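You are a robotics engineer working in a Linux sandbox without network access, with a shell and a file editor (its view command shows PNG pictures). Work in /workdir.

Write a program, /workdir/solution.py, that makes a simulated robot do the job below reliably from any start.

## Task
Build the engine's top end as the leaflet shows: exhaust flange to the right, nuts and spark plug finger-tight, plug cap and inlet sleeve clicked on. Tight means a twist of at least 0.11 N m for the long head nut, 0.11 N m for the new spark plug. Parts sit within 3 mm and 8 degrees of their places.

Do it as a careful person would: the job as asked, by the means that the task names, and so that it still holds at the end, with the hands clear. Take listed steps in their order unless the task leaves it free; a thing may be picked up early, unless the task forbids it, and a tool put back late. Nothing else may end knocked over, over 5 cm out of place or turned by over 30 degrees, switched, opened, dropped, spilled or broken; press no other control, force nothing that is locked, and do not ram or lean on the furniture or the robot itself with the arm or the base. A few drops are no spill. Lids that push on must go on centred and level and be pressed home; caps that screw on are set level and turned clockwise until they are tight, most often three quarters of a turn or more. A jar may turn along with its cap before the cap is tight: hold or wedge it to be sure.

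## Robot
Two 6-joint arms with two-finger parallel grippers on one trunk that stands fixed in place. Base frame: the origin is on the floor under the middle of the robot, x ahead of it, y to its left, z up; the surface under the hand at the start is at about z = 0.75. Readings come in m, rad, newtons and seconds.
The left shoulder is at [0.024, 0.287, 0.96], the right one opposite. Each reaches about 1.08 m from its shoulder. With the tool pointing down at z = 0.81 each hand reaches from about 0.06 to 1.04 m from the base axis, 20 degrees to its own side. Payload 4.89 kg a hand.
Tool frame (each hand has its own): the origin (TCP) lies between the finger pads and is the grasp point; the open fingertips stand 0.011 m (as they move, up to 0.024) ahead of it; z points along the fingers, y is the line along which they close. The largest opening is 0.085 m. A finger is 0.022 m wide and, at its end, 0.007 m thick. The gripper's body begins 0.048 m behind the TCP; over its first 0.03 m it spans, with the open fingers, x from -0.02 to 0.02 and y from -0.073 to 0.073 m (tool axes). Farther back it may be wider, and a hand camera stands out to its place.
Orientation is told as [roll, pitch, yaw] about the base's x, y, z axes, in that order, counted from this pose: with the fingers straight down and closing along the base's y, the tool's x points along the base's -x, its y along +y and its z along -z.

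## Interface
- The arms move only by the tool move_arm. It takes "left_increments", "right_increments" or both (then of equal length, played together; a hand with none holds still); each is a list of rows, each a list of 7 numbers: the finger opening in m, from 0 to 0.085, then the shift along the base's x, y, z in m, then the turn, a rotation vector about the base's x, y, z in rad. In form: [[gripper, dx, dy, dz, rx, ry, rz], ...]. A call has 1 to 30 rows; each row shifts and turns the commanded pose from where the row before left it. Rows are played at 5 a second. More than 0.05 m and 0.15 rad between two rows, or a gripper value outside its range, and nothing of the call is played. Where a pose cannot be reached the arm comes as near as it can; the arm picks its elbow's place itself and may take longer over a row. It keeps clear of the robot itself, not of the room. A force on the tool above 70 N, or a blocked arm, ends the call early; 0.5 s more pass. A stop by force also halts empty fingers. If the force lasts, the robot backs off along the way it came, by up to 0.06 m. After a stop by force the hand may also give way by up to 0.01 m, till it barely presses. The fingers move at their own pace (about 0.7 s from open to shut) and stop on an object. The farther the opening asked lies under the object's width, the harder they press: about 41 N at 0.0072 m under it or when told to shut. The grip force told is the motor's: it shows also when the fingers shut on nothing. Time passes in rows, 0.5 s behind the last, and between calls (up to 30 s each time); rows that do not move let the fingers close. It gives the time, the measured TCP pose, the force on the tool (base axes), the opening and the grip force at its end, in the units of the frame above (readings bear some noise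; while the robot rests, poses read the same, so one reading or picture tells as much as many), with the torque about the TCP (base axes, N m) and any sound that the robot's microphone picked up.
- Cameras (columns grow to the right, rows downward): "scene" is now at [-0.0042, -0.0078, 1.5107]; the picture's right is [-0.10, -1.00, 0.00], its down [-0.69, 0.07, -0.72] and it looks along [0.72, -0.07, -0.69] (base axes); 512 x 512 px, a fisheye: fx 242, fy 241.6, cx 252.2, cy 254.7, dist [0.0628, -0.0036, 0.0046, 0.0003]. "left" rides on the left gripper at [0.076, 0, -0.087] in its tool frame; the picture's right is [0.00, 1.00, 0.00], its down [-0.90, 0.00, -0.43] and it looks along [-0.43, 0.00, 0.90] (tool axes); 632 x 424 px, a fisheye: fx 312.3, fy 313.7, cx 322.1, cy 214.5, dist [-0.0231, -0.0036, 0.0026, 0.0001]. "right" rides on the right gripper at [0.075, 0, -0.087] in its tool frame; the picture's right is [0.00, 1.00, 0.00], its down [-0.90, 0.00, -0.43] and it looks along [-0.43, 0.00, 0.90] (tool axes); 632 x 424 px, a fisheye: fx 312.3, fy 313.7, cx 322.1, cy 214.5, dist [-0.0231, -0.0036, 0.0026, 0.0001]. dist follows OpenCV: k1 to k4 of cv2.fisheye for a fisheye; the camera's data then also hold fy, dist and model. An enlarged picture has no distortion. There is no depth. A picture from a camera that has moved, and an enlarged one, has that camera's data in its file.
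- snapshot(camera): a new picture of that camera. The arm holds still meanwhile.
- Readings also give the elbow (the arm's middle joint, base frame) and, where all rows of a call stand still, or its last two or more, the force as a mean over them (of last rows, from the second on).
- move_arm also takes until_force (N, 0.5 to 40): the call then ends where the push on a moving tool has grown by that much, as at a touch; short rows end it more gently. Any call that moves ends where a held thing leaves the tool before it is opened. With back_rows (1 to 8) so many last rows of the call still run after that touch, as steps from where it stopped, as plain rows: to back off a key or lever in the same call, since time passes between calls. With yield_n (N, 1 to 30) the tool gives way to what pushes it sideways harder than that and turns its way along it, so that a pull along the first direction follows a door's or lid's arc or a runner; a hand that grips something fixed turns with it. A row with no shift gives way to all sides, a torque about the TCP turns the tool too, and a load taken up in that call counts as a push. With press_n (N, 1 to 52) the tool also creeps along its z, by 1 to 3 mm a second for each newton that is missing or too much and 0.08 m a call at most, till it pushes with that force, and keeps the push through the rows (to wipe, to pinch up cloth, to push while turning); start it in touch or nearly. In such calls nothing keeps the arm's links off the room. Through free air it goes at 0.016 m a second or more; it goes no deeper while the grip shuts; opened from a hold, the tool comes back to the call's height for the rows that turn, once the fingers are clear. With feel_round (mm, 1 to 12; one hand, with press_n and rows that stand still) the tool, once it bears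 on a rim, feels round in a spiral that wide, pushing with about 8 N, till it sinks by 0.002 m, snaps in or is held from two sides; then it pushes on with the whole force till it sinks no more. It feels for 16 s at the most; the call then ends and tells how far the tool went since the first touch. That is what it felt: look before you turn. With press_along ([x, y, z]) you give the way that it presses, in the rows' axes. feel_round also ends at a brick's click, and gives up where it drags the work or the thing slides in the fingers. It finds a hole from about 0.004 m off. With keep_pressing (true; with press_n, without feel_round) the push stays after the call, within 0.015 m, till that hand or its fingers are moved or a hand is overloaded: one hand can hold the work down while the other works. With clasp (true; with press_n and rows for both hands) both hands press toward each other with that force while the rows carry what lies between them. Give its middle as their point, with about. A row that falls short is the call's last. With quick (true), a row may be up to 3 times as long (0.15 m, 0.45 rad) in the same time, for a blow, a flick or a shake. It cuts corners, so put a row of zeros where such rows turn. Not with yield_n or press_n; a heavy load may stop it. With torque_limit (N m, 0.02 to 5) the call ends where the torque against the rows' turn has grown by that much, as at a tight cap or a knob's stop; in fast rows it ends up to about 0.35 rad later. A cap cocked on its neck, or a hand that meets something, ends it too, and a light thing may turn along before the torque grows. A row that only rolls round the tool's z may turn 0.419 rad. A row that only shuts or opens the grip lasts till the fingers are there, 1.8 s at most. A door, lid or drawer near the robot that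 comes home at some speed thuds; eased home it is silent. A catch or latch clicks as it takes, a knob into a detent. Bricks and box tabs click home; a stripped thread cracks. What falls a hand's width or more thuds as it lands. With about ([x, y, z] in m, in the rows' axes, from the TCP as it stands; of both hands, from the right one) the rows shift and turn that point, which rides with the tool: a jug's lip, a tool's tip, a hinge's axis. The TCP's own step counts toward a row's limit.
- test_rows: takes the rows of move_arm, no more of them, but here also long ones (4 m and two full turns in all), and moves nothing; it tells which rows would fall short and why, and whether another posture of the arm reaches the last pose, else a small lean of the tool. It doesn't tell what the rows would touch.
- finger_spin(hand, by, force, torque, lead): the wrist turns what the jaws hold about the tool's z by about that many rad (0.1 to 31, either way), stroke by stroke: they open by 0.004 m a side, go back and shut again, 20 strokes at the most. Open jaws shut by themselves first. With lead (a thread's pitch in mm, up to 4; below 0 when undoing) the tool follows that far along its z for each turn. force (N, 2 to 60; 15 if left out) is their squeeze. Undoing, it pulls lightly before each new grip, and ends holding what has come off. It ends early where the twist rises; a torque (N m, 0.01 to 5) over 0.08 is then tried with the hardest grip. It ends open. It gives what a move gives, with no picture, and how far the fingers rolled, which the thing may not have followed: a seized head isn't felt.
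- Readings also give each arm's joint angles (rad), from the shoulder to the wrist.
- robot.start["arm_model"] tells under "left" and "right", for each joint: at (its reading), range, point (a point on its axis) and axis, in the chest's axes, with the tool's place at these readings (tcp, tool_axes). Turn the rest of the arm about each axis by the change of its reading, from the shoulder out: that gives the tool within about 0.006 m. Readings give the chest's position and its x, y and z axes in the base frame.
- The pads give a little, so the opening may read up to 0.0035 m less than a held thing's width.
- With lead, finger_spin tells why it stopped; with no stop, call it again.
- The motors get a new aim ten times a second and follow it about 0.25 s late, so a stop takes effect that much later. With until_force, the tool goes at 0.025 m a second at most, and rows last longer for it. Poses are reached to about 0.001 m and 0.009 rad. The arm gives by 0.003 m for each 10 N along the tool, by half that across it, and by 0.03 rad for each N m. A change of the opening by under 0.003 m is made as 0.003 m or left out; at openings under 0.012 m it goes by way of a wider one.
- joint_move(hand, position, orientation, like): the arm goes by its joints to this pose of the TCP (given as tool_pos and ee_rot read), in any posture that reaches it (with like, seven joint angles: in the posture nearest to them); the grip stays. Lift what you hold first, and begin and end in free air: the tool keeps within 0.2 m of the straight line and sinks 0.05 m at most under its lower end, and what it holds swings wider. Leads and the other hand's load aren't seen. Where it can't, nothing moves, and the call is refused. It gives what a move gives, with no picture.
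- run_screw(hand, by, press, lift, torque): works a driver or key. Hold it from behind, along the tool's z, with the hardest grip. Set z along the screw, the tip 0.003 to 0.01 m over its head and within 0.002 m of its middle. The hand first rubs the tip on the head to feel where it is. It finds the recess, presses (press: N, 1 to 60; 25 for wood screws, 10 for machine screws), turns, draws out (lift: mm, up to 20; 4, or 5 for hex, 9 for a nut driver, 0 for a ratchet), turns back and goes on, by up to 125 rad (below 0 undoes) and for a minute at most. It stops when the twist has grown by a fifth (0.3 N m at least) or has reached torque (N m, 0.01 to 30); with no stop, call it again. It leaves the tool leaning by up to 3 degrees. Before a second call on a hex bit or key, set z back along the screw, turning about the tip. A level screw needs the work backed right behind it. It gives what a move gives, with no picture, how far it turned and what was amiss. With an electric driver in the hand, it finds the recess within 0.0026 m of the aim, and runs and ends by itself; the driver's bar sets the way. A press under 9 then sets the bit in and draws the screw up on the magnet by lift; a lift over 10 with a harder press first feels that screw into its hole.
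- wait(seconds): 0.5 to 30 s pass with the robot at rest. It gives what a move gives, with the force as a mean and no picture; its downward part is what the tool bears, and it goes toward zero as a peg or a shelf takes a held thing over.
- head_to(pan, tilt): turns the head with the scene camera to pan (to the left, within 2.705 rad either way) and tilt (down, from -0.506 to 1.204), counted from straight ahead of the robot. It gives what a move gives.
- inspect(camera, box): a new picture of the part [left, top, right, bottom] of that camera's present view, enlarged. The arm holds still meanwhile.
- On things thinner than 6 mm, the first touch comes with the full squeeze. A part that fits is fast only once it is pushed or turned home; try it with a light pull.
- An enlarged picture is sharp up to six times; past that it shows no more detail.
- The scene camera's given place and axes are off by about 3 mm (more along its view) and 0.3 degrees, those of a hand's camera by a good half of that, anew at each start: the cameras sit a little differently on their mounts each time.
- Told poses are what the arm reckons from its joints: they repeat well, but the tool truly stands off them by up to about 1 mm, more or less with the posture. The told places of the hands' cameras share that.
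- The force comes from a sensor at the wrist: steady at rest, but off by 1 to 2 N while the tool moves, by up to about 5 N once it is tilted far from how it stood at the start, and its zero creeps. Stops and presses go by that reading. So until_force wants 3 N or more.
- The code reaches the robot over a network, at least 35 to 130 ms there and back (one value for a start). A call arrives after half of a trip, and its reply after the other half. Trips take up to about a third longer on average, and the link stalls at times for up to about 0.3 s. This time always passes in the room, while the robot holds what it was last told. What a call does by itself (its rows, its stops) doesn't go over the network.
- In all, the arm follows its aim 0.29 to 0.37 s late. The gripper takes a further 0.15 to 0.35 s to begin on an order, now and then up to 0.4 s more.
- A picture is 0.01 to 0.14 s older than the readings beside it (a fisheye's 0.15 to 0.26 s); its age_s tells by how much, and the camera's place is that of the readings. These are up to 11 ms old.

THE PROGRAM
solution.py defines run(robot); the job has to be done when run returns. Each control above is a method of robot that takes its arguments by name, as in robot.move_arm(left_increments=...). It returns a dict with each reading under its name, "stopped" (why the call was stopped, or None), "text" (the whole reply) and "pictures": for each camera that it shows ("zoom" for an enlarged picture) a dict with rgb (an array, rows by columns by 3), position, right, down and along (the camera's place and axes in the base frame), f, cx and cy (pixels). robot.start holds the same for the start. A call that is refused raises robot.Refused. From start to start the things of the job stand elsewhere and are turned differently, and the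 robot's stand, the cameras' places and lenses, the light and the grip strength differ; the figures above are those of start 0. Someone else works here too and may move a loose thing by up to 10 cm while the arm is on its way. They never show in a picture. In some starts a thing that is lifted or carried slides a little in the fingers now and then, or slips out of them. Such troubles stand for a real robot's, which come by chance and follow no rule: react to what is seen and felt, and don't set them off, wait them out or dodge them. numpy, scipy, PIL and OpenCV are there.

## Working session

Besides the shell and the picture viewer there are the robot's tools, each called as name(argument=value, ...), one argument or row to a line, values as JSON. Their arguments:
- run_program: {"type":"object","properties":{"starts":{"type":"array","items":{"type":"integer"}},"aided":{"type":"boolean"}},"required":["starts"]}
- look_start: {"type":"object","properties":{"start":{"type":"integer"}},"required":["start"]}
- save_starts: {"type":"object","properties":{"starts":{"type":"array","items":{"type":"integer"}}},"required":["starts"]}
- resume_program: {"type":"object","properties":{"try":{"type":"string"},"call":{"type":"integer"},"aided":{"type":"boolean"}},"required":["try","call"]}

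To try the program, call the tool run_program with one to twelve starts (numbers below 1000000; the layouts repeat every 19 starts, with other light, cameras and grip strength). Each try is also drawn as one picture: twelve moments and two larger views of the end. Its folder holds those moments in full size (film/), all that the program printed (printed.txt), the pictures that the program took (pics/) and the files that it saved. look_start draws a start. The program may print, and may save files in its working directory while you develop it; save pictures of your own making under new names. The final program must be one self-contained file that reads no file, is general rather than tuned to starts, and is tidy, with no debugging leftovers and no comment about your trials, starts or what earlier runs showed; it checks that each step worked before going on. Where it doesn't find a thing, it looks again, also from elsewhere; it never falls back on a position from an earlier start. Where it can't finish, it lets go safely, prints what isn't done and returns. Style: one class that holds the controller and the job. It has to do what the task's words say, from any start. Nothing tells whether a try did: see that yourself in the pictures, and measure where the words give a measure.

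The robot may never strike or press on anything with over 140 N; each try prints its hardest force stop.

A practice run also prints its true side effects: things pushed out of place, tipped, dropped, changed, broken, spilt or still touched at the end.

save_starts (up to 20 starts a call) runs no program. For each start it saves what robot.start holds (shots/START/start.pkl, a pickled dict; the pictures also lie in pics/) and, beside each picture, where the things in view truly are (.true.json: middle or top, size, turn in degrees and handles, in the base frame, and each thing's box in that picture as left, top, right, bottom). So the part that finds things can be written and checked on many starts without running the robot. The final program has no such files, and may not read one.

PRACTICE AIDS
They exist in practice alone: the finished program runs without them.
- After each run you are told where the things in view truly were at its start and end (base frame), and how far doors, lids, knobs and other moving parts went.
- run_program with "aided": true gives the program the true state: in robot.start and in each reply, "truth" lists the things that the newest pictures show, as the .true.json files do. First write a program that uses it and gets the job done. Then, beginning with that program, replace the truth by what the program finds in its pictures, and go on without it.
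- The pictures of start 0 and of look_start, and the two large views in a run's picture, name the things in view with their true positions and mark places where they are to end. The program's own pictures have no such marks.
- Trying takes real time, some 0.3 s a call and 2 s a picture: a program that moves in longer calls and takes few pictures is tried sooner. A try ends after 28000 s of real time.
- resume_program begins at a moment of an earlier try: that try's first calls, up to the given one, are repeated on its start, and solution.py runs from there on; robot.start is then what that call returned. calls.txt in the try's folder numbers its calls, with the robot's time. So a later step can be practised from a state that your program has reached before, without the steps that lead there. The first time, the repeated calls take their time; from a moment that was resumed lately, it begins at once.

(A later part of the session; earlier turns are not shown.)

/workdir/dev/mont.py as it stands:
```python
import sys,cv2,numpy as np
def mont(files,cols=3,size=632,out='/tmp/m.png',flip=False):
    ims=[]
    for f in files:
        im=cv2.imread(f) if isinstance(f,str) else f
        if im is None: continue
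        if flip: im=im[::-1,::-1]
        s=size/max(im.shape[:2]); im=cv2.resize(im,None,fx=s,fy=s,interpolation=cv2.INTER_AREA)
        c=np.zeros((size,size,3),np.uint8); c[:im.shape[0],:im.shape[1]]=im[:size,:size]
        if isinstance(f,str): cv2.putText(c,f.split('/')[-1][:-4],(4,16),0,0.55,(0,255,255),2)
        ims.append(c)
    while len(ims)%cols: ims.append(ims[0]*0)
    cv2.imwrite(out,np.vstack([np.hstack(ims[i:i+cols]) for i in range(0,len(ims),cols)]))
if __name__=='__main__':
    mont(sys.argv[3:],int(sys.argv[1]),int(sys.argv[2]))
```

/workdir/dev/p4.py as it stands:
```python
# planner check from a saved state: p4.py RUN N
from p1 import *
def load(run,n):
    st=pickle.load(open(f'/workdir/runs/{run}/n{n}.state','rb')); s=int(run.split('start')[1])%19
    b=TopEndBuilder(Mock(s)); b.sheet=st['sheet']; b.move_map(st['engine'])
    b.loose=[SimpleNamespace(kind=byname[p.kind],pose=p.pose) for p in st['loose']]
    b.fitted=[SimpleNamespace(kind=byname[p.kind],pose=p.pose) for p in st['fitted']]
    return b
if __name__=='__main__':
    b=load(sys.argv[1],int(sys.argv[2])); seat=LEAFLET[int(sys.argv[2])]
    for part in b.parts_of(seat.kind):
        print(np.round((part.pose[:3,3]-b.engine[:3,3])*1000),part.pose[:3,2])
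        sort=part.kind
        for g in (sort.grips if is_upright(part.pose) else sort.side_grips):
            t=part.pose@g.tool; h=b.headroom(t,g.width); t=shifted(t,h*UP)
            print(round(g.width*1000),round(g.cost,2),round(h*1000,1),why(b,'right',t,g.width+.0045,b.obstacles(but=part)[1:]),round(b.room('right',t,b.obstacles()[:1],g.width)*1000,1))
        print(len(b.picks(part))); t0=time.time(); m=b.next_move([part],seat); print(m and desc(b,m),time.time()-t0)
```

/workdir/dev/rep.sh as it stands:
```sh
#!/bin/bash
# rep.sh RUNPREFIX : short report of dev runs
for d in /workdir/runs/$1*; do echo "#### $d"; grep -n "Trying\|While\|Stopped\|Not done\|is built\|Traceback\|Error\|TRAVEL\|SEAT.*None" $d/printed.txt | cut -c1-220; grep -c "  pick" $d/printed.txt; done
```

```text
    stock 095 at [-120. -260.] + nut[-31, -209]1.6 washer[-122, -146]1.8 nut[23, -120]1.1 -
    stock 096 at [-120. -460.] + -
    stock 097 at [ 140. -460.] + -
    stock 098 at [ 140. -260.] + nut[50, -120]1.2 nut[40, -122]1.0 -
    stock 099 at [140. -60.] + - nut[50, -120]1.2 nut[23, -120]1.1 nut[23, -105]1.1 nut[40, -122]1.0
    stock 100 at [140. 170.] + -
    stock 101 at [140. 330.] + -
    stock 102 at [-120.  330.] + -
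    stock 103 at [-120.  170.] + -
    stock 104 at [-63.  41.] + -
    stock 105 at [-140.  -10.] + -
    stock 106 at [-140. -210.] + nut[-39, -199]1.0 - nut[-31, -209]1.6 washer[-122, -149]1.8
    stock 107 at [-140. -410.] + -
    stock 108 at [ 160. -410.] + -
    stock 109 at [ 160. -210.] + nut[59, -240]1.1 -
    stock 110 at [160. -10.] + -
    stock 111 at [160. 220.] + -
    stock 112 at [160. 380.] + -
    stock 113 at [-140.  380.] + - gasket[-92, 336]1.4
    stock 114 at [-140.  220.] + gasket[-92, 334]1.1 -
Stopped: no cylinder barrel can be found.
Not done: cylinder barrel, copper head gasket, cylinder head, head washer, head washer, head washer, head washer, long head nut, long head nut, long head nut, long head nut, new spark plug, red plug cap, inlet sleeve.

start 57: the program ran to its end; ended at 2025 s after 634 calls; force stops 0; side effects: none; picture: runs/039_start57/film.png
truly, at the start (base frame, m): green foot gasket middle [0.805, 0.265, 0.763], turned -90.0 degrees; cylinder barrel middle [0.687, 0.119, 0.785], turned -142.0 degrees; copper head gasket middle [0.682, 0.265, 0.763], turned -90.0 degrees; cylinder head middle [0.855, 0.105, 0.765], turned 160.0 degrees; hollow dowel middle [0.664, -0.312, 0.758], turned -89.0 degrees; hollow dowel middle [0.685, -0.345, 0.758], turned 71.0 degrees; head washer middle [0.743, -0.218, 0.763], turned -90.0 degrees; head washer middle [0.651, -0.218, 0.763], turned -90.0 degrees; head washer middle [0.697, -0.218, 0.763], turned -90.0 degrees; head washer middle [0.789, -0.218, 0.763], turned -90.0 degrees; long head nut middle [0.622, -0.158, 0.756], turned 84.0 degrees; long head nut middle [0.646, -0.271, 0.756], turned 130.0 degrees; long head nut middle [0.85, -0.34,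 0.756], turned 0.0 degrees; long head nut middle [0.819, -0.275, 0.756], turned 53.0 degrees; new spark plug middle [0.683, -0.541, 0.76], turned -117.0 degrees; red plug cap middle [0.788, -0.367, 0.76], turned -49.0 degrees
truly, at the end (base frame, m): green foot gasket middle [0.775, -0.069, 0.799], turned -179.0 degrees; cylinder barrel middle [0.775, -0.077, 0.834], turned -89.0 degrees; copper head gasket middle [0.775, -0.07, 0.87], turned 0.0 degrees; cylinder head middle [0.775, -0.07, 0.886], turned -90.0 degrees; hollow dowel middle [0.808, -0.102, 0.806], turned 169.0 degrees; hollow dowel middle [0.742, -0.038, 0.806], turned -168.0 degrees; head washer middle [0.743, -0.037, 0.888], turned -134.0 degrees; head washer middle [0.808, -0.102, 0.888], turned -134.0 degrees; head washer middle [0.743, -0.102, 0.888], turned -44.0 degrees; head washer middle [0.808, -0.037, 0.888], turned -45.0 degrees; long head nut middle [0.808, -0.037, 0.901], turned 73.0 degrees; long head nut middle [0.742, -0.103, 0.901], turned 77.0 degrees; long head nut middle [0.808, -0.103, 0.901], turned 47.0 degrees; long head nut middle [0.742, -0.037, 0.901], turned 67.0 degrees; new spark plug middle [0.775, -0.07, 0.912], turned -154.0 degrees; red plug cap middle [0.775, -0.07, 0.942], turned -56.0 degrees
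n=1: tcp [  0.4  -0.1 238.4] F [-1.  -0.8  2.6] gap 0.0/33.9 
    fit 247_plug_engine_in q 0.55 d [ 0.1 -0.1 -0. ] t [-0. -0. -0.]
    fit 248_cap_fit_in_seat q 0.75 d [ 0.   0.1 -0.3] t [-0.1 -0.7 -0. ]
  SEAT red plug cap (array([ 0.3,  0. , -0.3]), np.float64(0.7))
STATE n16 call 601 clock 1948.9
===== 16 inlet sleeve
    stock 249 at [  87. -358.] + -
    fit 250_sleeve_measure q 0.90 d [-0.7 -0.   0.2] t [-0. -0. -0.]
    fit 251_sleeve_measure q 0.59 d [ 0.4 -0.4 -0. ] t [-0. -0. -0.]
  pick inlet sleeve right at [  87.7 -360.    16.2] lean 7 w 35/44 cost 0.2 -> seat
    fit 252_sleeve_measure q 0.79 d [-0.4 -0.1 -0.1] t [-0. -0.  0.]
1962.0 #608 r until_force=6: tcp [  84.1 -359.7   36.7] F [-0.6  0.1  0.1] gap 44.8/0.1 
1964.8 #610 r jaws 31.0: tcp [  84.1 -359.6   37.1] F [0.1 0.3 1. ] gap 31.7/2.7 
    fit 253_engine_engine_in q 0.83 d [-0.1 -0.   0. ] t [-0.  0.  0.]
    fit 254_sleeve_check_grip q 0.70 d [ 0.2 -0.7 -0.2] t [-0.  -0.3  0. ]
1981.2 #618 r settled [ 0.2 -0.3  0. ]: tcp [-84.8  -0.9  92.7] part [-81.8  -0.4  55.9] F [-0.5  0.  -0.4] gap 34.9/19.1 
1982.9 #619 r until_force=5: tcp [-85.   -1.   89.3] part [-82.   -0.5  52.5] F [-1.  -0.1 -0.2] gap 34.9/18.3 stopped in row 6 (right hand): FORCE
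2000.6 #620 r press_n=8 feel_round=3: tcp [-85.7  -0.2  81.6] part [-82.6   0.3  44.8] F [ 1.2 -1.8  7.1] gap 34.9/18.8 the right tool went since the first touch: [-0.0005, 0.0004, -0.0005]
    fit 255_sleeve_check_grip q 0.69 d [ 0.   0.2 -0.3] t [-0.  -0.2  0. ]
2003.1 #622 r jaws 39.9: tcp [-85.9  -0.2  81.8] part [-82.8   0.5  45.3] F [-0.8 -0.4 -0.4] gap 40.0/0.1 
    fit 256_engine_engine_in q 1.00 d [-1.  -0.3 -0.1] t [-0.  0.  0.]
    fit 257_sleeve_fit_in_seat q 0.64 d [0.5 0.4 0.2] t [-0.3 -0.4 -0. ]
    fit 258_sleeve_fit_in_seat q 0.72 d [-0.1  0.4 -1.9] t [-0.3 -0.6 -0. ]
  SEAT inlet sleeve (array([0.6, 0.3, 0.2]), np.float64(0.5))
2012.2 #627 r until_force=4: tcp [-81.7   0.1 101. ] F [-1.  -0.6  1.4] gap 23.0/0.0 stopped in row 9 (right hand): FORCE
2013.9 #628 r press_n=15: tcp [-81.6  -0.1 100.7] F [-1.1 -0.8 14.1] gap 23.0/0.1 
2015.6 #629 r press_n=28: tcp [-81.9   0.1  99.7] F [-8.2 -3.2 28.2] gap 24.0/3.7 heard: snap
2017.0 #630 r press_n=1: tcp [-81.8  -0.2  99.8] F [-1.4 -0.7  2.5] gap 23.0/0.3 
    fit 259_engine_engine_in q 1.00 d [-1.1 -0.3 -0.1] t [-0.  0. -0.]
    fit 260_sleeve_fit_in_seat q 0.70 d [0.3 0.1 0.2] t [-0.3 -0.5 -0. ]
  SEAT inlet sleeve (array([0.4, 0.1, 0.2]), np.float64(0.5))
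The top end is built.

start 58: the program ran to its end; ended at 1998 s after 638 calls; force stops 0; side effects: none; picture: runs/039_start58/film.png
truly, at the start (base frame, m): green foot gasket middle [0.801, 0.264, 0.763], turned -90.0 degrees; cylinder barrel middle [0.673, 0.119, 0.785], turned -89.0 degrees; copper head gasket middle [0.682, 0.265, 0.763], turned -90.0 degrees; cylinder head middle [0.828, 0.123, 0.765], turned 75.0 degrees; hollow dowel middle [0.73, -0.28, 0.758], turned -70.0 degrees; hollow dowel middle [0.634, 0.019, 0.758], turned -2.0 degrees; head washer middle [0.743, -0.218, 0.763], turned -90.0 degrees; head washer middle [0.651, -0.218, 0.763], turned -90.0 degrees; head washer middle [0.697, -0.218, 0.763], turned -90.0 degrees; head washer middle [0.789, -0.218, 0.763], turned -90.0 degrees; long head nut middle [0.659, -0.317, 0.756], turned -148.0 degrees; long head nut middle [0.627, -0.143, 0.756], turned -45.0 degrees; long head nut middle [0.875, -0.275, 0.756], turned 49.0 degrees; long head nut middle [0.615, -0.264, 0.756], turned 47.0 degrees; new spark plug middle [0.628, -0.433, 0.76], turned 174.0 degrees; red plug cap middle [0.785, -0.304, 0.76], turned -82.0 degrees
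truly, at the end (base frame, m): green foot gasket middle [0.775, -0.07, 0.799], turned -90.0 degrees; cylinder barrel middle [0.775, -0.077, 0.834], turned -90.0 degrees; copper head gasket middle [0.775, -0.07, 0.87], turned 0.0 degrees; cylinder head middle [0.775, -0.069, 0.886], turned 90.0 degrees; hollow dowel middle [0.742, -0.037, 0.806], turned 32.0 degrees; hollow dowel middle [0.808, -0.102, 0.806], turned -32.0 degrees; head washer middle [0.808, -0.102, 0.888], turned -137.0 degrees; head washer middle [0.742, -0.102, 0.888], turned -45.0 degrees; head washer middle [0.742, -0.037, 0.888], turned -135.0 degrees; head washer middle [0.808, -0.037, 0.888], turned -48.0 degrees; long head nut middle [0.742, -0.037, 0.901], turned 129.0 degrees; long head nut middle [0.742, -0.103, 0.901], turned -91.0 degrees; long head nut middle [0.808, -0.037, 0.901], turned 64.0 degrees; long head nut middle [0.808, -0.103, 0.901], turned 8.0 degrees; new spark plug middle [0.775, -0.069, 0.912], turned -144.0 degrees; red plug cap middle [0.775, -0.069, 0.942], turned -73.0 degrees

    fit 256_plug_engine_in q 0.56 d [1.5 0.3 0. ] t [ 0.  -0.   0.1]
    fit 257_cap_fit_in_seat q 0.81 d [ 0.   0.1 -0.2] t [-0.  -0.8 -0. ]
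  SEAT red plug cap (array([ 0.3,  0. , -0.2]), np.float64(0.8))
STATE n16 call 605 clock 1941.3
===== 16 inlet sleeve
    stock 258 at [  49. -374.] + -
    fit 259_sleeve_measure q 0.84 d [ 0.1 -0.5  0.1] t [-0. -0. -0.]
    fit 260_sleeve_measure q 0.57 d [ 1.1 -0.9 -0. ] t [ 0. -0.  0.]
  pick inlet sleeve right at [  50.3 -374.1   16.1] lean 7 w 35/44 cost 0.2 -> seat
    fit 261_sleeve_measure q 0.77 d [-0.7 -0.1  0.4] t [-0. -0. -0.]
1954.0 #612 r until_force=6: tcp [  46.3 -373.2   37.1] F [ 0.2 -0.8 -0.7] gap 44.5/0.1 
1957.1 #614 r : tcp [  46.2 -373.    37.9] F [ 0.3 -1.  -0.8] gap 32.3/2.0 stopped in row 3 (right hand): the held thing left the tool
1958.4 #615 r jaws 31.0: tcp [  46.2 -373.    37.9] F [ 0.4 -0.9 -0.8] gap 32.3/2.3 
    fit 262_engine_engine_in q 0.90 d [1.5 0.4 0.1] t [ 0.  0. -0.]
    fit 263_sleeve_check_grip q 0.71 d [0.3 0.4 0. ] t [-0.  -0.4  0. ]
1973.4 #623 r settled [ 0.1 -0.3 -0.1]: tcp [-83.5  -0.8  93.2] part [-80.4   0.1  55.8] F [ 0.5 -1.  -0.7] gap 34.9/15.6 
1975.6 #624 r until_force=5: tcp [-84.1  -0.8  83.4] part [-80.9   0.1  46. ] F [-1.1 -0.8  2.2] gap 34.9/15.0 
    fit 264_sleeve_check_grip q 0.66 d [-0.1 -0.  -0. ] t [-0.   1.6  0. ]
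1977.4 #626 r jaws 39.9: tcp [-84.   -0.9  81.5] part [-81.1  -0.1  44.1] F [ 0.4 -0.4 -0.7] gap 40.0/0.0 
    fit 265_engine_engine_in q 1.00 d [ 0.4 -0.1  0.2] t [ 0.  0. -0.]
    fit 266_sleeve_fit_in_seat q 0.65 d [1.  0.1 0.3] t [-0.1 -0.5 -0. ]
    fit 267_sleeve_fit_in_seat q 0.67 d [ 0.1  0.1 -1.2] t [ 0.  -0.8 -0. ]
  SEAT inlet sleeve (array([1.1, 0.1, 0.3]), np.float64(0.5))
1986.0 #631 r until_force=4: tcp [-82.5   0.1 100.9] F [ 0.3 -0.8  0. ] gap 23.7/0.0 stopped in row 8 (right hand): FORCE
1987.7 #632 r press_n=15: tcp [-82.5   0.3 100.6] F [-3.1 -2.3 14.1] gap 24.0/1.2 
1989.3 #633 r press_n=28: tcp [-82.9   0.3  99.6] F [-7.  -4.  27.4] gap 23.7/3.4 heard: snap
1990.6 #634 r press_n=1: tcp [-82.4   0.5  99.7] F [ 0.6 -0.7  2.1] gap 22.4/0.5 
    fit 268_engine_engine_in q 1.00 d [ 0.4 -0.   0.1] t [ 0.  0. -0.]
    fit 269_sleeve_fit_in_seat q 0.62 d [0.4 0.  0. ] t [-0.1 -0.6 -0. ]
    fit 270_sleeve_fit_in_seat q 0.65 d [-0.2 -0.  -2.4] t [-0.  -0.8 -0. ]
    fit 271_sleeve_fit_in_seat q 0.63 d [-0.4 -0.1 -7.8] t [-0.1 -0.9 -0. ]
  SEAT inlet sleeve (array([ 0.5, -0. ,  0. ]), np.float64(0.6))
The top end is built.

start 59: the program ran to its end; ended at 1997 s after 614 calls; force stops 0; side effects: none; picture: runs/039_start59/film.png
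truly, at the start (base frame, m): green foot gasket middle [0.805, 0.265, 0.763], turned -90.0 degrees; cylinder barrel middle [0.685, 0.099, 0.785], turned -50.0 degrees; copper head gasket middle [0.682, 0.265, 0.763], turned -90.0 degrees; cylinder head middle [0.859, 0.142, 0.765], turned 7.0 degrees; hollow dowel middle [0.643, -0.517, 0.758], turned 116.0 degrees; hollow dowel middle [0.72, -0.322, 0.758], turned 1.0 degrees; head washer middle [0.743, -0.218, 0.763], turned -90.0 degrees; head washer middle [0.651, -0.218, 0.763], turned -90.0 degrees; head washer middle [0.697, -0.218, 0.763], turned -90.0 degrees; head washer middle [0.789, -0.218, 0.763], turned -90.0 degrees; long head nut middle [0.677, -0.313, 0.756], turned -111.0 degrees; long head nut middle [0.651, -0.268, 0.756], turned -167.0 degrees; long head nut middle [0.873, -0.177, 0.756], turned -39.0 degrees; long head nut middle [0.751, -0.257, 0.756], turned 58.0 degrees; new spark plug middle [0.717, -0.387, 0.76], turned -171.0 degrees; red plug cap middle [0.831, -0.3, 0.76], turned -61.0 degrees
truly, at the end (base frame, m): green foot gasket middle [0.775, -0.07, 0.799], turned 180.0 degrees; cylinder barrel middle [0.775, -0.078, 0.834], turned -90.0 degrees; copper head gasket middle [0.775, -0.07, 0.87], turned 0.0 degrees; cylinder head middle [0.775, -0.07, 0.886], turned -91.0 degrees; hollow dowel middle [0.743, -0.038, 0.806], turned -124.0 degrees; hollow dowel middle [0.807, -0.103, 0.806], turned -76.0 degrees; head washer middle [0.808, -0.102, 0.888], turned -135.0 degrees; head washer middle [0.742, -0.103, 0.888], turned -44.0 degrees; head washer middle [0.743, -0.038, 0.888], turned -135.0 degrees; head washer middle [0.808, -0.038, 0.888], turned -47.0 degrees;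 long head nut middle [0.742, -0.103, 0.901], turned -164.0 degrees; long head nut middle [0.808, -0.038, 0.901], turned -104.0 degrees; long head nut middle [0.742, -0.038, 0.901], turned 67.0 degrees; new spark plug middle [0.775, -0.07, 0.912], turned -152.0 degrees; red plug cap middle [0.775, -0.07, 0.942], turned -60.0 degrees; inlet sleeve middle [0.693, -0.07, 0.81], turned 18.0 degrees
_seat q 0.75 d [ 0.  -0.  -0.3] t [-0.  -0.7 -0. ]
  SEAT red plug cap (array([ 0.3, -0. , -0.3]), np.float64(0.7))
STATE n16 call 581 clock 1937.7
===== 16 inlet sleeve
    stock 242 at [   1. -254.] + -
    fit 243_sleeve_measure q 0.85 d [-0.8  0.3  0.2] t [-0. -0.  0.]
    fit 244_sleeve_measure q 0.57 d [ 0.3  0.1 -0. ] t [ 0. -0. -0.]
  pick inlet sleeve right at [   1.2 -254.9   16.2] lean 7 w 35/44 cost 0.2 -> seat
    fit 245_sleeve_measure q 0.81 d [-0.9 -0.2  0.2] t [ 0. -0. -0.]
1949.8 #588 r until_force=6: tcp [  -2.4 -255.5   38.2] F [ 1.5  0.1 -0.3] gap 44.6/0.0 
1952.7 #590 r jaws 31.0: tcp [  -2.4 -255.5   38.3] F [1.3 0.2 0. ] gap 31.4/3.8 
    fit 246_engine_engine_in q 0.94 d [-0.2  0.2 -0. ] t [ 0. -0. -0.]
    fit 247_sleeve_check_grip q 0.74 d [ 0.2 -0.3  0.1] t [-0.  -0.4  0. ]
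1965.2 #598 r settled [-0.   0.3 -0.4]: tcp [-84.4  -0.2  93.5] part [-82.1   0.4  55.5] F [ 0.9 -0.6 -1.4] gap 34.7/14.4 
1966.9 #599 r until_force=5: tcp [-84.6  -0.2  90.5] part [-82.3   0.4  52.5] F [ 1.2  0.4 -1.6] gap 34.7/14.7 stopped in row 6 (right hand): FORCE
1971.8 #600 r press_n=8 feel_round=3: tcp [-85.6  -0.8  83.2] part [-82.7   0.1  45.2] F [1.9 0.  0.2] gap 34.7/14.4 the right tool went since the first touch: [-0.0014, -0.0007, -0.0003] | stopped in row 3 (right hand): it sank and bears again, or is held from two sides
    fit 248_sleeve_check_grip q 0.67 d [ 0.1  0.  -0.2] t [-0.   0.3  0. ]
1973.7 #602 r jaws 39.7: tcp [-85.6  -0.8  83.2] part [-82.9   0.   45.4] F [ 1.  -0.2 -1.2] gap 39.9/0.0 
    fit 249_engine_engine_in q 1.00 d [-0.6  0.7  0. ] t [ 0.  0. -0.]
    fit 250_sleeve_fit_in_seat q 0.63 d [ 0.5 -0.3  0.1] t [-0.  -0.4  0. ]
    fit 251_sleeve_fit_in_seat q 0.68 d [-0.2 -0.3 -1.8] t [-0.1 -0.6  0. ]
  SEAT inlet sleeve (array([ 0.6, -0.3,  0.1]), np.float64(0.4))
1982.6 #607 r until_force=4: tcp [-82.4   0.  100.7] F [ 1.2  0.  -0.3] gap 23.1/0.1 stopped in row 9 (right hand): FORCE
1984.4 #608 r press_n=15: tcp [-81.5   0.2 100.5] F [-2.3 -1.4 15.3] gap 23.8/1.4 
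1987.0 #609 r press_n=28: tcp [-82.4   0.1  99. ] F [-4.7 -2.4 26. ] gap 24.8/2.8 heard: snap
1988.8 #610 r press_n=1: tcp [-82.   -0.2  99.5] F [ 1.8 -0.7 -0.2] gap 22.8/0.0 stopped in row 3 (right hand): the held thing left the tool
    fit 252_engine_engine_in q 1.00 d [-0.6  0.7 -0. ] t [ 0.  0. -0.]
    fit 253_sleeve_fit_in_seat q 0.67 d [ 0.3 -0.1  0.2] t [-0.3 -0.5 -0. ]
  SEAT inlet sleeve (array([ 0.5, -0.2,  0.2]), np.float64(0.6))
The top end is built.

start 60: the program ran to its end; ended at 1894 s after 592 calls; force stops 0; side effects: none; picture: runs/039_start60/film.png
truly, at the start (base frame, m): green foot gasket middle [0.805, 0.265, 0.763], turned -90.0 degrees; cylinder barrel middle [0.686, 0.088, 0.785], turned -126.0 degrees; copper head gasket middle [0.682, 0.265, 0.763], turned -90.0 degrees; cylinder head middle [0.853, 0.102, 0.765], turned 85.0 degrees; hollow dowel middle [0.857, -0.552, 0.758], turned 167.0 degrees; hollow dowel middle [0.867, -0.169, 0.758], turned 137.0 degrees; head washer middle [0.743, -0.218, 0.763], turned -90.0 degrees; head washer middle [0.651, -0.218, 0.763], turned -90.0 degrees; head washer middle [0.697, -0.218, 0.763], turned -90.0 degrees; head washer middle [0.789, -0.218, 0.763], turned -90.0 degrees; long head nut middle [0.657, -0.17, 0.756], turned 69.0 degrees; long head nut middle [0.694, -0.26, 0.762], turned -86.0 degrees; long head nut middle [0.887, -0.272, 0.756], turned -53.0 degrees; long head nut middle [0.825, -0.266, 0.756], turned 132.0 degrees; new spark plug middle [0.66, -0.41, 0.789], turned -90.0 degrees; red plug cap middle [0.898, -0.329, 0.76], turned 120.0 degrees
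truly, at the end (base frame, m): green foot gasket middle [0.776, -0.07, 0.799], turned -180.0 degrees; cylinder barrel middle [0.775, -0.077, 0.834], turned -90.0 degrees; copper head gasket middle [0.775, -0.07, 0.87], turned -180.0 degrees; cylinder head middle [0.775, -0.07, 0.886], turned 91.0 degrees; hollow dowel middle [0.742, -0.037, 0.806], turned -148.0 degrees; head washer middle [0.743, -0.102, 0.888], turned -44.0 degrees; head washer middle [0.808, -0.037, 0.888], turned -44.0 degrees; head washer middle [0.742, -0.037, 0.888], turned -135.0 degrees; head washer middle [0.808, -0.102, 0.888], turned -134.0 degrees; long head nut middle [0.742, -0.037, 0.901], turned -112.0 degrees; long head nut middle [0.808, -0.037, 0.901], turned -7.0 degrees; long head nut middle [0.808, -0.103, 0.901], turned -112.0 degrees; long head nut middle [0.742, -0.103, 0.901], turned 78.0 degrees; new spark plug middle [0.775, -0.07, 0.912], turned 174.0 degrees; red plug cap middle [0.775, -0.07, 0.942], turned -76.0 degrees; inlet sleeve middle [0.693, -0.07, 0.81], turned -129.0 degrees
0 
1831.0 #555 r press_n=28: tcp [  0.3  -0.2 237.9] F [-2.6 -1.5 26.9] gap 0.0/26.3 heard: snap
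1832.2 #556 r press_n=1: tcp [  0.5  -0.2 238. ] F [-1.  -0.4  3.5] gap 0.0/26.2 
    fit 223_plug_engine_in q 0.56 d [-0.3 -0.1 -0. ] t [-0.   0.   0.1]
    fit 224_cap_fit_in_seat q 0.80 d [-0.   0.1 -0.4] t [ 0.1 -0.8  0. ]
  SEAT red plug cap (array([ 0.3,  0.1, -0.4]), np.float64(0.8))
STATE n16 call 559 clock 1835.5
===== 16 inlet sleeve
    stock 225 at [  27. -422.] + -
    fit 226_sleeve_measure q 0.87 d [-0.7 -0.7  0.2] t [-0. -0. -0.]
    fit 227_sleeve_measure q 0.61 d [ 0.5 -1.  -0. ] t [-0. -0. -0.]
  pick inlet sleeve right at [  26.4 -421.7   16.2] lean 7 w 35/44 cost 0.2 -> seat
    fit 228_sleeve_measure q 0.83 d [-0.4 -0.   0.1] t [-0. -0.  0.]
1848.3 #566 r until_force=6: tcp [  23.7 -420.9   37.7] F [-0.4 -1.  -0.7] gap 44.5/0.1 
1851.5 #568 r : tcp [  23.7 -420.9   38. ] F [-0.3 -0.9 -0.4] gap 32.4/2.1 stopped in row 3 (right hand): the held thing left the tool
1852.8 #569 r jaws 31.0: tcp [  23.7 -420.9   38. ] F [-0.2 -1.  -0.3] gap 32.0/2.2 
    fit 229_engine_engine_in q 0.91 d [-0.3 -0.4 -0. ] t [-0. -0.  0.]
    fit 230_sleeve_check_grip q 0.76 d [0.2 0.5 0. ] t [-0.  -0.3  0. ]
1867.5 #577 r settled [ 0.  -0.  -0.1]: tcp [-84.3  -1.1  93.6] part [-82.3  -0.3  55.8] F [-0.1 -0.4 -0.8] gap 34.7/10.3 
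1870.0 #578 r until_force=5: tcp [-84.7  -1.4  83.3] part [-82.7  -0.6  45.5] F [-0.8 -0.6  0.6] gap 34.7/9.9 stopped in row 8 (right hand): FORCE
    fit 231_sleeve_check_grip q 0.75 d [ 0.   0.1 -0.1] t [-0.   1.2  0. ]
1872.5 #580 r jaws 39.7: tcp [-84.7  -1.3  83.3] part [-83.1  -0.6  45.5] F [-0.5 -0.3  0. ] gap 40.6/0.1 
    fit 232_engine_engine_in q 0.98 d [-1.4  0.1 -0.2] t [ 0. -0. -0.]
    fit 233_sleeve_fit_in_seat q 0.68 d [ 0.8 -0.1  0.2] t [ 0.1 -0.4  0. ]
  SEAT inlet sleeve (array([ 0.9, -0.1,  0.2]), np.float64(0.4))
1881.0 #585 r until_force=4: tcp [-81.9   0.6 100.4] F [-0.4 -0.2  0.5] gap 23.8/0.0 stopped in row 9 (right hand): FORCE
1882.7 #586 r press_n=15: tcp [-81.6   0.7 100.1] F [-3.9 -1.8 15.6] gap 24.2/0.9 
1885.0 #587 r press_n=28: tcp [-82.2   0.9  99.4] F [-7.4 -2.5 28.9] gap 24.2/2.5 heard: snap
1886.3 #588 r press_n=1: tcp [-82.2   0.6  99.5] F [-0.7  0.1  3. ] gap 23.0/0.6 
    fit 234_engine_engine_in q 0.97 d [-1.3  0.  -0.2] t [ 0. -0. -0.]
    fit 235_sleeve_fit_in_seat q 0.71 d [ 0.3 -0.2  0.2] t [ 0.1 -0.5  0. ]
  SEAT inlet sleeve (array([ 0.4, -0.2,  0.2]), np.float64(0.5))
The top end is built.
```

```bash
cd /workdir; dev/rep.sh 039; grep -n "=====  *2 " -A45 runs/039_start50/printed.txt | cut -c1-260
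```

```text
#### /workdir/runs/039_start49
455:The top end is built.
24
#### /workdir/runs/039_start50
76:Trying again: the left arm stopped in row 23 (left hand): the force on the tool passed its limit at 74 N (the readings are from after the stop); the commanded pose is now the measured one.
78:While putting it back: the left arm stopped in row 5 (left hand): the force on the tool passed its limit at 98 N (the readings are from after the stop); the commanded pose is now the measured one.
122:Stopped: no green foot gasket can be found.
123:Not done: green foot gasket, cylinder barrel, copper head gasket, cylinder head, head washer, head washer, head washer, head washer, long head nut, long head nut, long head nut, long head nut, new spark plug, red plu
3
#### /workdir/runs/039_start51
308:Trying again: the long head nut is not as it was seen.
469:The top end is built.
23
#### /workdir/runs/039_start52
452:The top end is built.
24
#### /workdir/runs/039_start53
1:Stopped: the engine and its leaflet are not in sight.
2:Not done: hollow dowel, hollow dowel, green foot gasket, cylinder barrel, copper head gasket, cylinder head, head washer, head washer, head washer, head washer, long head nut, long head nut, long head nut, long head nu
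0
#### /workdir/runs/039_start54
121:Trying again: the cylinder head is not as it was seen.
324:Trying again: the right arm stopped in row 5 (right hand): the held thing left the tool; the commanded pose is now the measured one.
527:The top end is built.
26
#### /workdir/runs/039_start55
465:The top end is built.
24
#### /workdir/runs/039_start56
88:Trying again: the left arm stopped in row 5 (left hand): the held thing left the tool; the commanded pose is now the measured one.
104:Trying again: the left arm stopped in row 1 (left hand): the held thing left the tool; the commanded pose is now the measured one.
161:Stopped: no cylinder barrel can be found.
162:Not done: cylinder barrel, copper head gasket, cylinder head, head washer, head washer, head washer, head washer, long head nut, long head nut, long head nut, long head nut, new spark plug, red plug cap, inlet sleeve
5
#### /workdir/runs/039_start57
41:Trying again: the hollow dowel is not as it was seen.
462:The top end is built.
24
#### /workdir/runs/039_start58
469:The top end is built.
24
#### /workdir/runs/039_start59
449:The top end is built.
23
#### /workdir/runs/039_start60
427:The top end is built.
21
67:===== 2 green foot gasket
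68-    stock 054 at [ 31. 336.] + -
69-    fit 055_gasket_measure q 1.00 d [-1.6 -1.4 -0.5] t [-0.  -0.  -2.6]
70-  pick green foot gasket left at [ 29.6 334.9  12.3] lean 0 w 18/27 cost 0.7 -> seat
71-    fit 056_gasket_measure q 0.94 d [-0.6  1.3 -0.2] t [ 0. -0. -0.]
72- 311.8 #107 l until_force=6: tcp [ -7.6 336.4  29.1] F [-0.1  0.6  0. ] gap 26.8/0.0 
73- 315.0 #109 l jaws 14.8: tcp [ -7.7 336.4  29. ] F [-0.4  0.8 -0.2] gap 17.7/17.9 
74-    fit 057_gasket_check_grip q 0.88 d [-0.3  0.5 -0. ] t [0.  0.  0.7]
75- 323.1 #112 l : tcp [ 33.2 108.  187.3] part [ 50.5  77.1 168.2] F [ 0.4 -0.1 -0.9] gap 18.7/25.4 stops so far: 1, the hardest at 74 N | stopped in row 23 (left hand): the force on the tool passed its limit at 74 N (the readings are from after the stop)
76-Trying again: the left arm stopped in row 23 (left hand): the force on the tool passed its limit at 74 N (the readings are from after the stop); the commanded pose is now the measured one.
77- 329.8 #115 l : tcp [ 11.1 115.1 175.2] part [ 29.7  83.6 158.5] F [ 7.2 -8.5 -0.9] gap 21.6/19.9 stops so far: 2, the hardest at 98 N | stopped in row 5 (left hand): the force on the tool passed its limit at 98 N (the readings are from after the stop)
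78-While putting it back: the left arm stopped in row 5 (left hand): the force on the tool passed its limit at 98 N (the readings are from after the stop); the commanded pose is now the measured one.
79- 331.5 #116 l until_force=4: tcp [ 14.4 114.2 163.8] part [ 33.   82.7 147.1] F [ 5.  -3.  -0.9] gap 20.0/20.1 stops so far: 2, the hardest at 98 N | stopped in row 6 (left hand): FORCE
80- 334.1 #117 l jaws 25.0: tcp [ 15.1 114.4 164. ] part [ 33.8  82.9 147.3] F [-0.1  0.5 -0.8] gap 25.2/0.1 stops so far: 2, the hardest at 98 N
81-    stock 058 at [ 31. 336.] + -
82-    stock 059 at [101. 330.] + -
83-    stock 060 at [101. 170.] + -
84-    stock 061 at [-79. 170.] + -
85-    stock 062 at [-79. 330.] + -
86-    stock 063 at [-80. -60.] + nut[46, -128]1.4 nut[7, -111]1.2 -
87-    stock 064 at [100. -60.] + - nut[46, -128]1.4 nut[7, -111]1.2
88-    stock 065 at [  99. -260.] + cap[53, -216]1.5 - capL[58, -214]1.6
89-    stock 066 at [ -81. -260.] + capL[58, -214]1.6 nut[10, -121]1.2 nut[48, -144]1.1 - cap[53, -216]1.5 nut[-128, -238]1.1
90-    stock 067 at [ -82. -460.] + -
91-    stock 068 at [  98. -460.] + -
92-    stock 069 at [ 31. 336.] + -
93-    stock 070 at [121. 380.] + -
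94-    stock 071 at [121. 220.] + -
95-    stock 072 at [-99. 220.] + -
96-    stock 073 at [-99. 380.] + -
97-    stock 074 at [-100.  -10.] + nut[6, -109]1.2 - nut[10, -121]1.2
98-    stock 075 at [-101. -210.] + - nut[6, -109]1.2
99-    stock 076 at [-101. -410.] + nut[-72, -280]1.1 nut[-58, -281]1.0 -
100-    stock 077 at [ 119. -410.] + -
101-    stock 078 at [ 119. -210.] + cap[54, -214]1.7 - capL[58, -214]1.6 washer[15, -147]1.7 nut[48, -144]1.1
102-    stock 079 at [120. -10.] + - nutL[22, -109]1.5 nutL[68, -137]1.5
103-    stock 080 at [ 31. 336.] + -
104-    stock 081 at [141. 330.] + -
105-    stock 082 at [-119.  170.] + -
106-    stock 083 at [-119.  330.] + -
107-    stock 084 at [-120.  -60.] + nutL[17, -107]1.6 washer[13, -147]1.9 - washer[-123, -146]1.4
108-    stock 085 at [-121. -260.] + washer[-124, -147]1.7 nut[6, -131]1.4 - nut[-72, -280]1.1 nut[-58, -281]1.0
109-    stock 086 at [-122. -460.] + -
110-    stock 087 at [ 138. -460.] + -
111-    stock 088 at [ 139. -260.] + nutL[68, -136]1.7 nut[22, -124]1.2 nut[64, -148]1.0 - nut[6, -131]1.4
112-    stock 089 at [140. -60.] + - nut[22, -124]1.2 nut[64, -148]1.0
```

View /workdir/runs/039_start50/film.png

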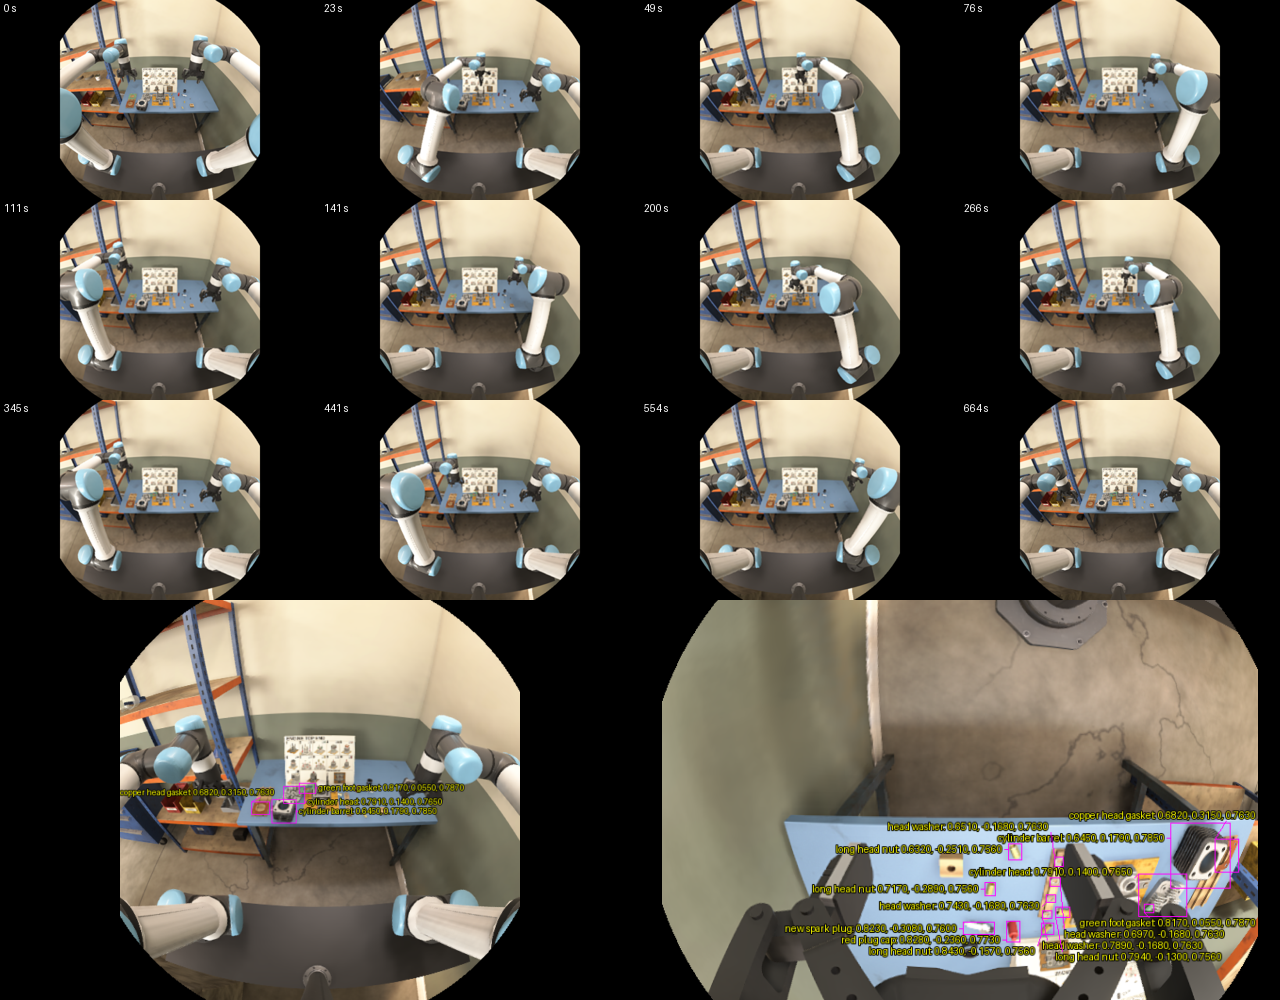

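```bash
cd /workdir; ls runs/039_start50 | head -100 | tr '\n' ' '; echo; ls runs/039_start50/film; sed -n 108,120p runs/039_start50/calls.txt | cut -c1-400; cat dev/p6.py; cat dev/ov.py; cat dev/t.py
```

```text
001_stock.png 001_stock.vw 002_stock.png 002_stock.vw 003_stock.png 003_stock.vw 004_stock.png 004_stock.vw 005_stock.png 005_stock.vw 006_stock.png 006_stock.vw 007_stock.png 007_stock.vw 008_stock.png 008_stock.vw 009_stock.png 009_stock.vw 010_stock.png 010_stock.vw 011_stock.png 011_stock.vw 012_dowel_measure.fit 012_dowel_measure.png 012_dowel_measure.vw 013_dowel_measure.fit 013_dowel_measure.png 013_dowel_measure.vw 014_dowel_check_grip.fit 014_dowel_check_grip.png 014_dowel_check_grip.vw 015_engine_engine_in.fit 015_engine_engine_in.png 015_engine_engine_in.vw 016_dowel_check_grip.fit 016_dowel_check_grip.png 016_dowel_check_grip.vw 017_dowel_check_grip.fit 017_dowel_check_grip.png 017_dowel_check_grip.vw 018_dowel_check_grip.fit 019_dowel_check_grip.fit 020_engine_engine_in.fit 020_engine_engine_in.png 020_engine_engine_in.vw 021_dowel_fit_in_seat.fit 022_stock.png 022_stock.vw 023_dowel_measure.fit 023_dowel_measure.png 023_dowel_measure.vw 024_dowel_measure.fit 024_dowel_measure.png 024_dowel_measure.vw 025_dowel_check_grip.fit 025_dowel_check_grip.png 025_dowel_check_grip.vw 026_engine_engine_in.fit 026_engine_engine_in.png 026_engine_engine_in.vw 027_dowel_check_grip.fit 027_dowel_check_grip.png 027_dowel_check_grip.vw 028_dowel_check_grip.fit 028_dowel_check_grip.png 028_dowel_check_grip.vw 029_dowel_check_grip.fit 030_dowel_check_grip.fit 031_engine_engine_in.fit 031_engine_engine_in.png 031_engine_engine_in.vw 032_dowel_fit_in_seat.fit 033_dowel_fit_in_seat.fit 037_dowel_fit_in_seat.fit 044_dowel_fit_in_seat.fit 045_dowel_fit_in_seat.fit 046_dowel_fit_in_seat.fit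 047_dowel_fit_in_seat.fit 051_engine_engine_in.fit 051_engine_engine_in.png 051_engine_engine_in.vw 052_dowel_fit_in_seat.fit 053_dowel_fit_in_seat.fit 054_stock.png 054_stock.vw 055_gasket_measure.fit 055_gasket_measure.png 055_gasket_measure.vw 056_gasket_measure.fit 056_gasket_measure.png 056_gasket_measure.vw 057_gasket_check_grip.fit 057_gasket_check_grip.png 057_gasket_check_grip.vw 058_stock.png 058_stock.vw 059_stock.png 059_stock.vw 060_stock.png 060_stock.vw 
00_0s.png
01_23s.png
02_49s.png
03_76s.png
04_111s.png
05_141s.png
06_200s.png
07_266s.png
08_345s.png
09_441s.png
10_554s.png
11_664s.png
108 313.0 s move_arm
109 315.0 s move_arm
110 316.8 s move_arm
111 316.9 s inspect
112 323.1 s move_arm
113 324.3 s move_arm
114 325.7 s move_arm
115 329.8 s move_arm
116 331.5 s move_arm
117 334.1 s move_arm
118 335.5 s move_arm
119 338.6 s move_arm
120 338.8 s inspect
# carrying routes from saved states: p6.py RUN...
from p4 import *
for run in sys.argv[1:]:
    out=[]
    for n in (0,1,2,3,4,5,6,8,9,14,15,16):
        try: b=load(run,n)
        except FileNotFoundError: continue
        seat=LEAFLET[n]; m=b.next_move(b.parts_of(seat.kind),seat)
        if m is None: out.append(f'{n}:none'); continue
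        if not m.fits:
            b.loose=[p for p in b.loose if p is not m.part]; part=SimpleNamespace(kind=seat.kind,pose=m.goal); b.loose.append(part); m=b.next_move([part],seat)
            if not m.fits: continue
        hand=m.hand; arm=b.arms[hand]; b.loose=[p for p in b.loose if p is not m.part]
        arm.aim=shifted(m.start@m.grip.tool,.028*UP); arm.opening=m.grip.width; arm.held=SimpleNamespace(kind=seat.kind,grip=inverse(m.grip.tool))
        goal=shifted(m.goal,-seat.let_go*UP)
        hover=b.pulled_in(hand,b.holding_at(hand,goal,seat.entry+HOVER),0.004)
        asides=[shifted(hover,0.01*UP+way*heading(yaw_of(hover)+side)) for way,side in ((-0.07,0),(-0.085,0.9),(-0.085,-0.9),(-0.1,1.6),(-0.1,-1.6)) if is_large(seat.kind)]
        asides=[p for p in asides if b.room(hand,p,b.obstacles(),load=load_balls(arm.held))>0.012]
        t0=time.time(); stops=b.route(hand,asides[0] if asides else hover)
        if stops is None: out.append(f'{n}:NOROUTE'); continue
        P=[((p@arm.held.grip)[:3,3]-b.engine[:3,3])*1000 for p in [arm.aim,*stops]]
        out.append(f'{n}:'+'>'.join(f'{p[0]:.0f},{p[1]:.0f},{p[2]:.0f}' for p in P)+f'  {time.time()-t0:.1f}s')
    print(run,*out,sep='\n   ')
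# ov.py RUNDIR cols size n1 n2 ... : overlays of fits / plain views
from t import *
by={k.name:k for k in KINDS+[ENGINE]}
d='/workdir/runs/'+sys.argv[1]; ims=[]
for n in sys.argv[4:]:
    f=glob.glob(f'{d}/{int(n):03d}_*.fit')
    if f:
        F=pickle.load(open(f[0],'rb')); v=loadview(d+'/'+F['view']); K=by[F['kind']]; im=draw(v,placed(F['end'],seen_edges(K,F['end'],v,F['screens']))); t=os.path.basename(f[0])[:-4]+f" {F['q']:.2f}"
    else:
        f=glob.glob(f'{d}/{int(n):03d}_*.png'); im=cv2.imread(f[0]); t=os.path.basename(f[0])[:-4]
    cv2.putText(im,t,(4,22),0,.75,(0,255,255),2); ims.append(im)
mont(ims,int(sys.argv[2]),int(sys.argv[3]))
import sys,pickle,glob,json,os,time
sys.path.insert(0,'/workdir/dev'); sys.path.insert(0,'/workdir')
from mont import mont
exec(compile(''.join(open(f).read() for f in sorted(glob.glob('/workdir/src/*.py'))),'/tmp/core_t.py','exec'))
open('/tmp/core_t.py','w').write(''.join(open(f).read() for f in sorted(glob.glob('/workdir/src/*.py'))))
np.set_printoptions(precision=4,suppress=True,linewidth=170)
exec(open('/workdir/dev/show.py').read())
```

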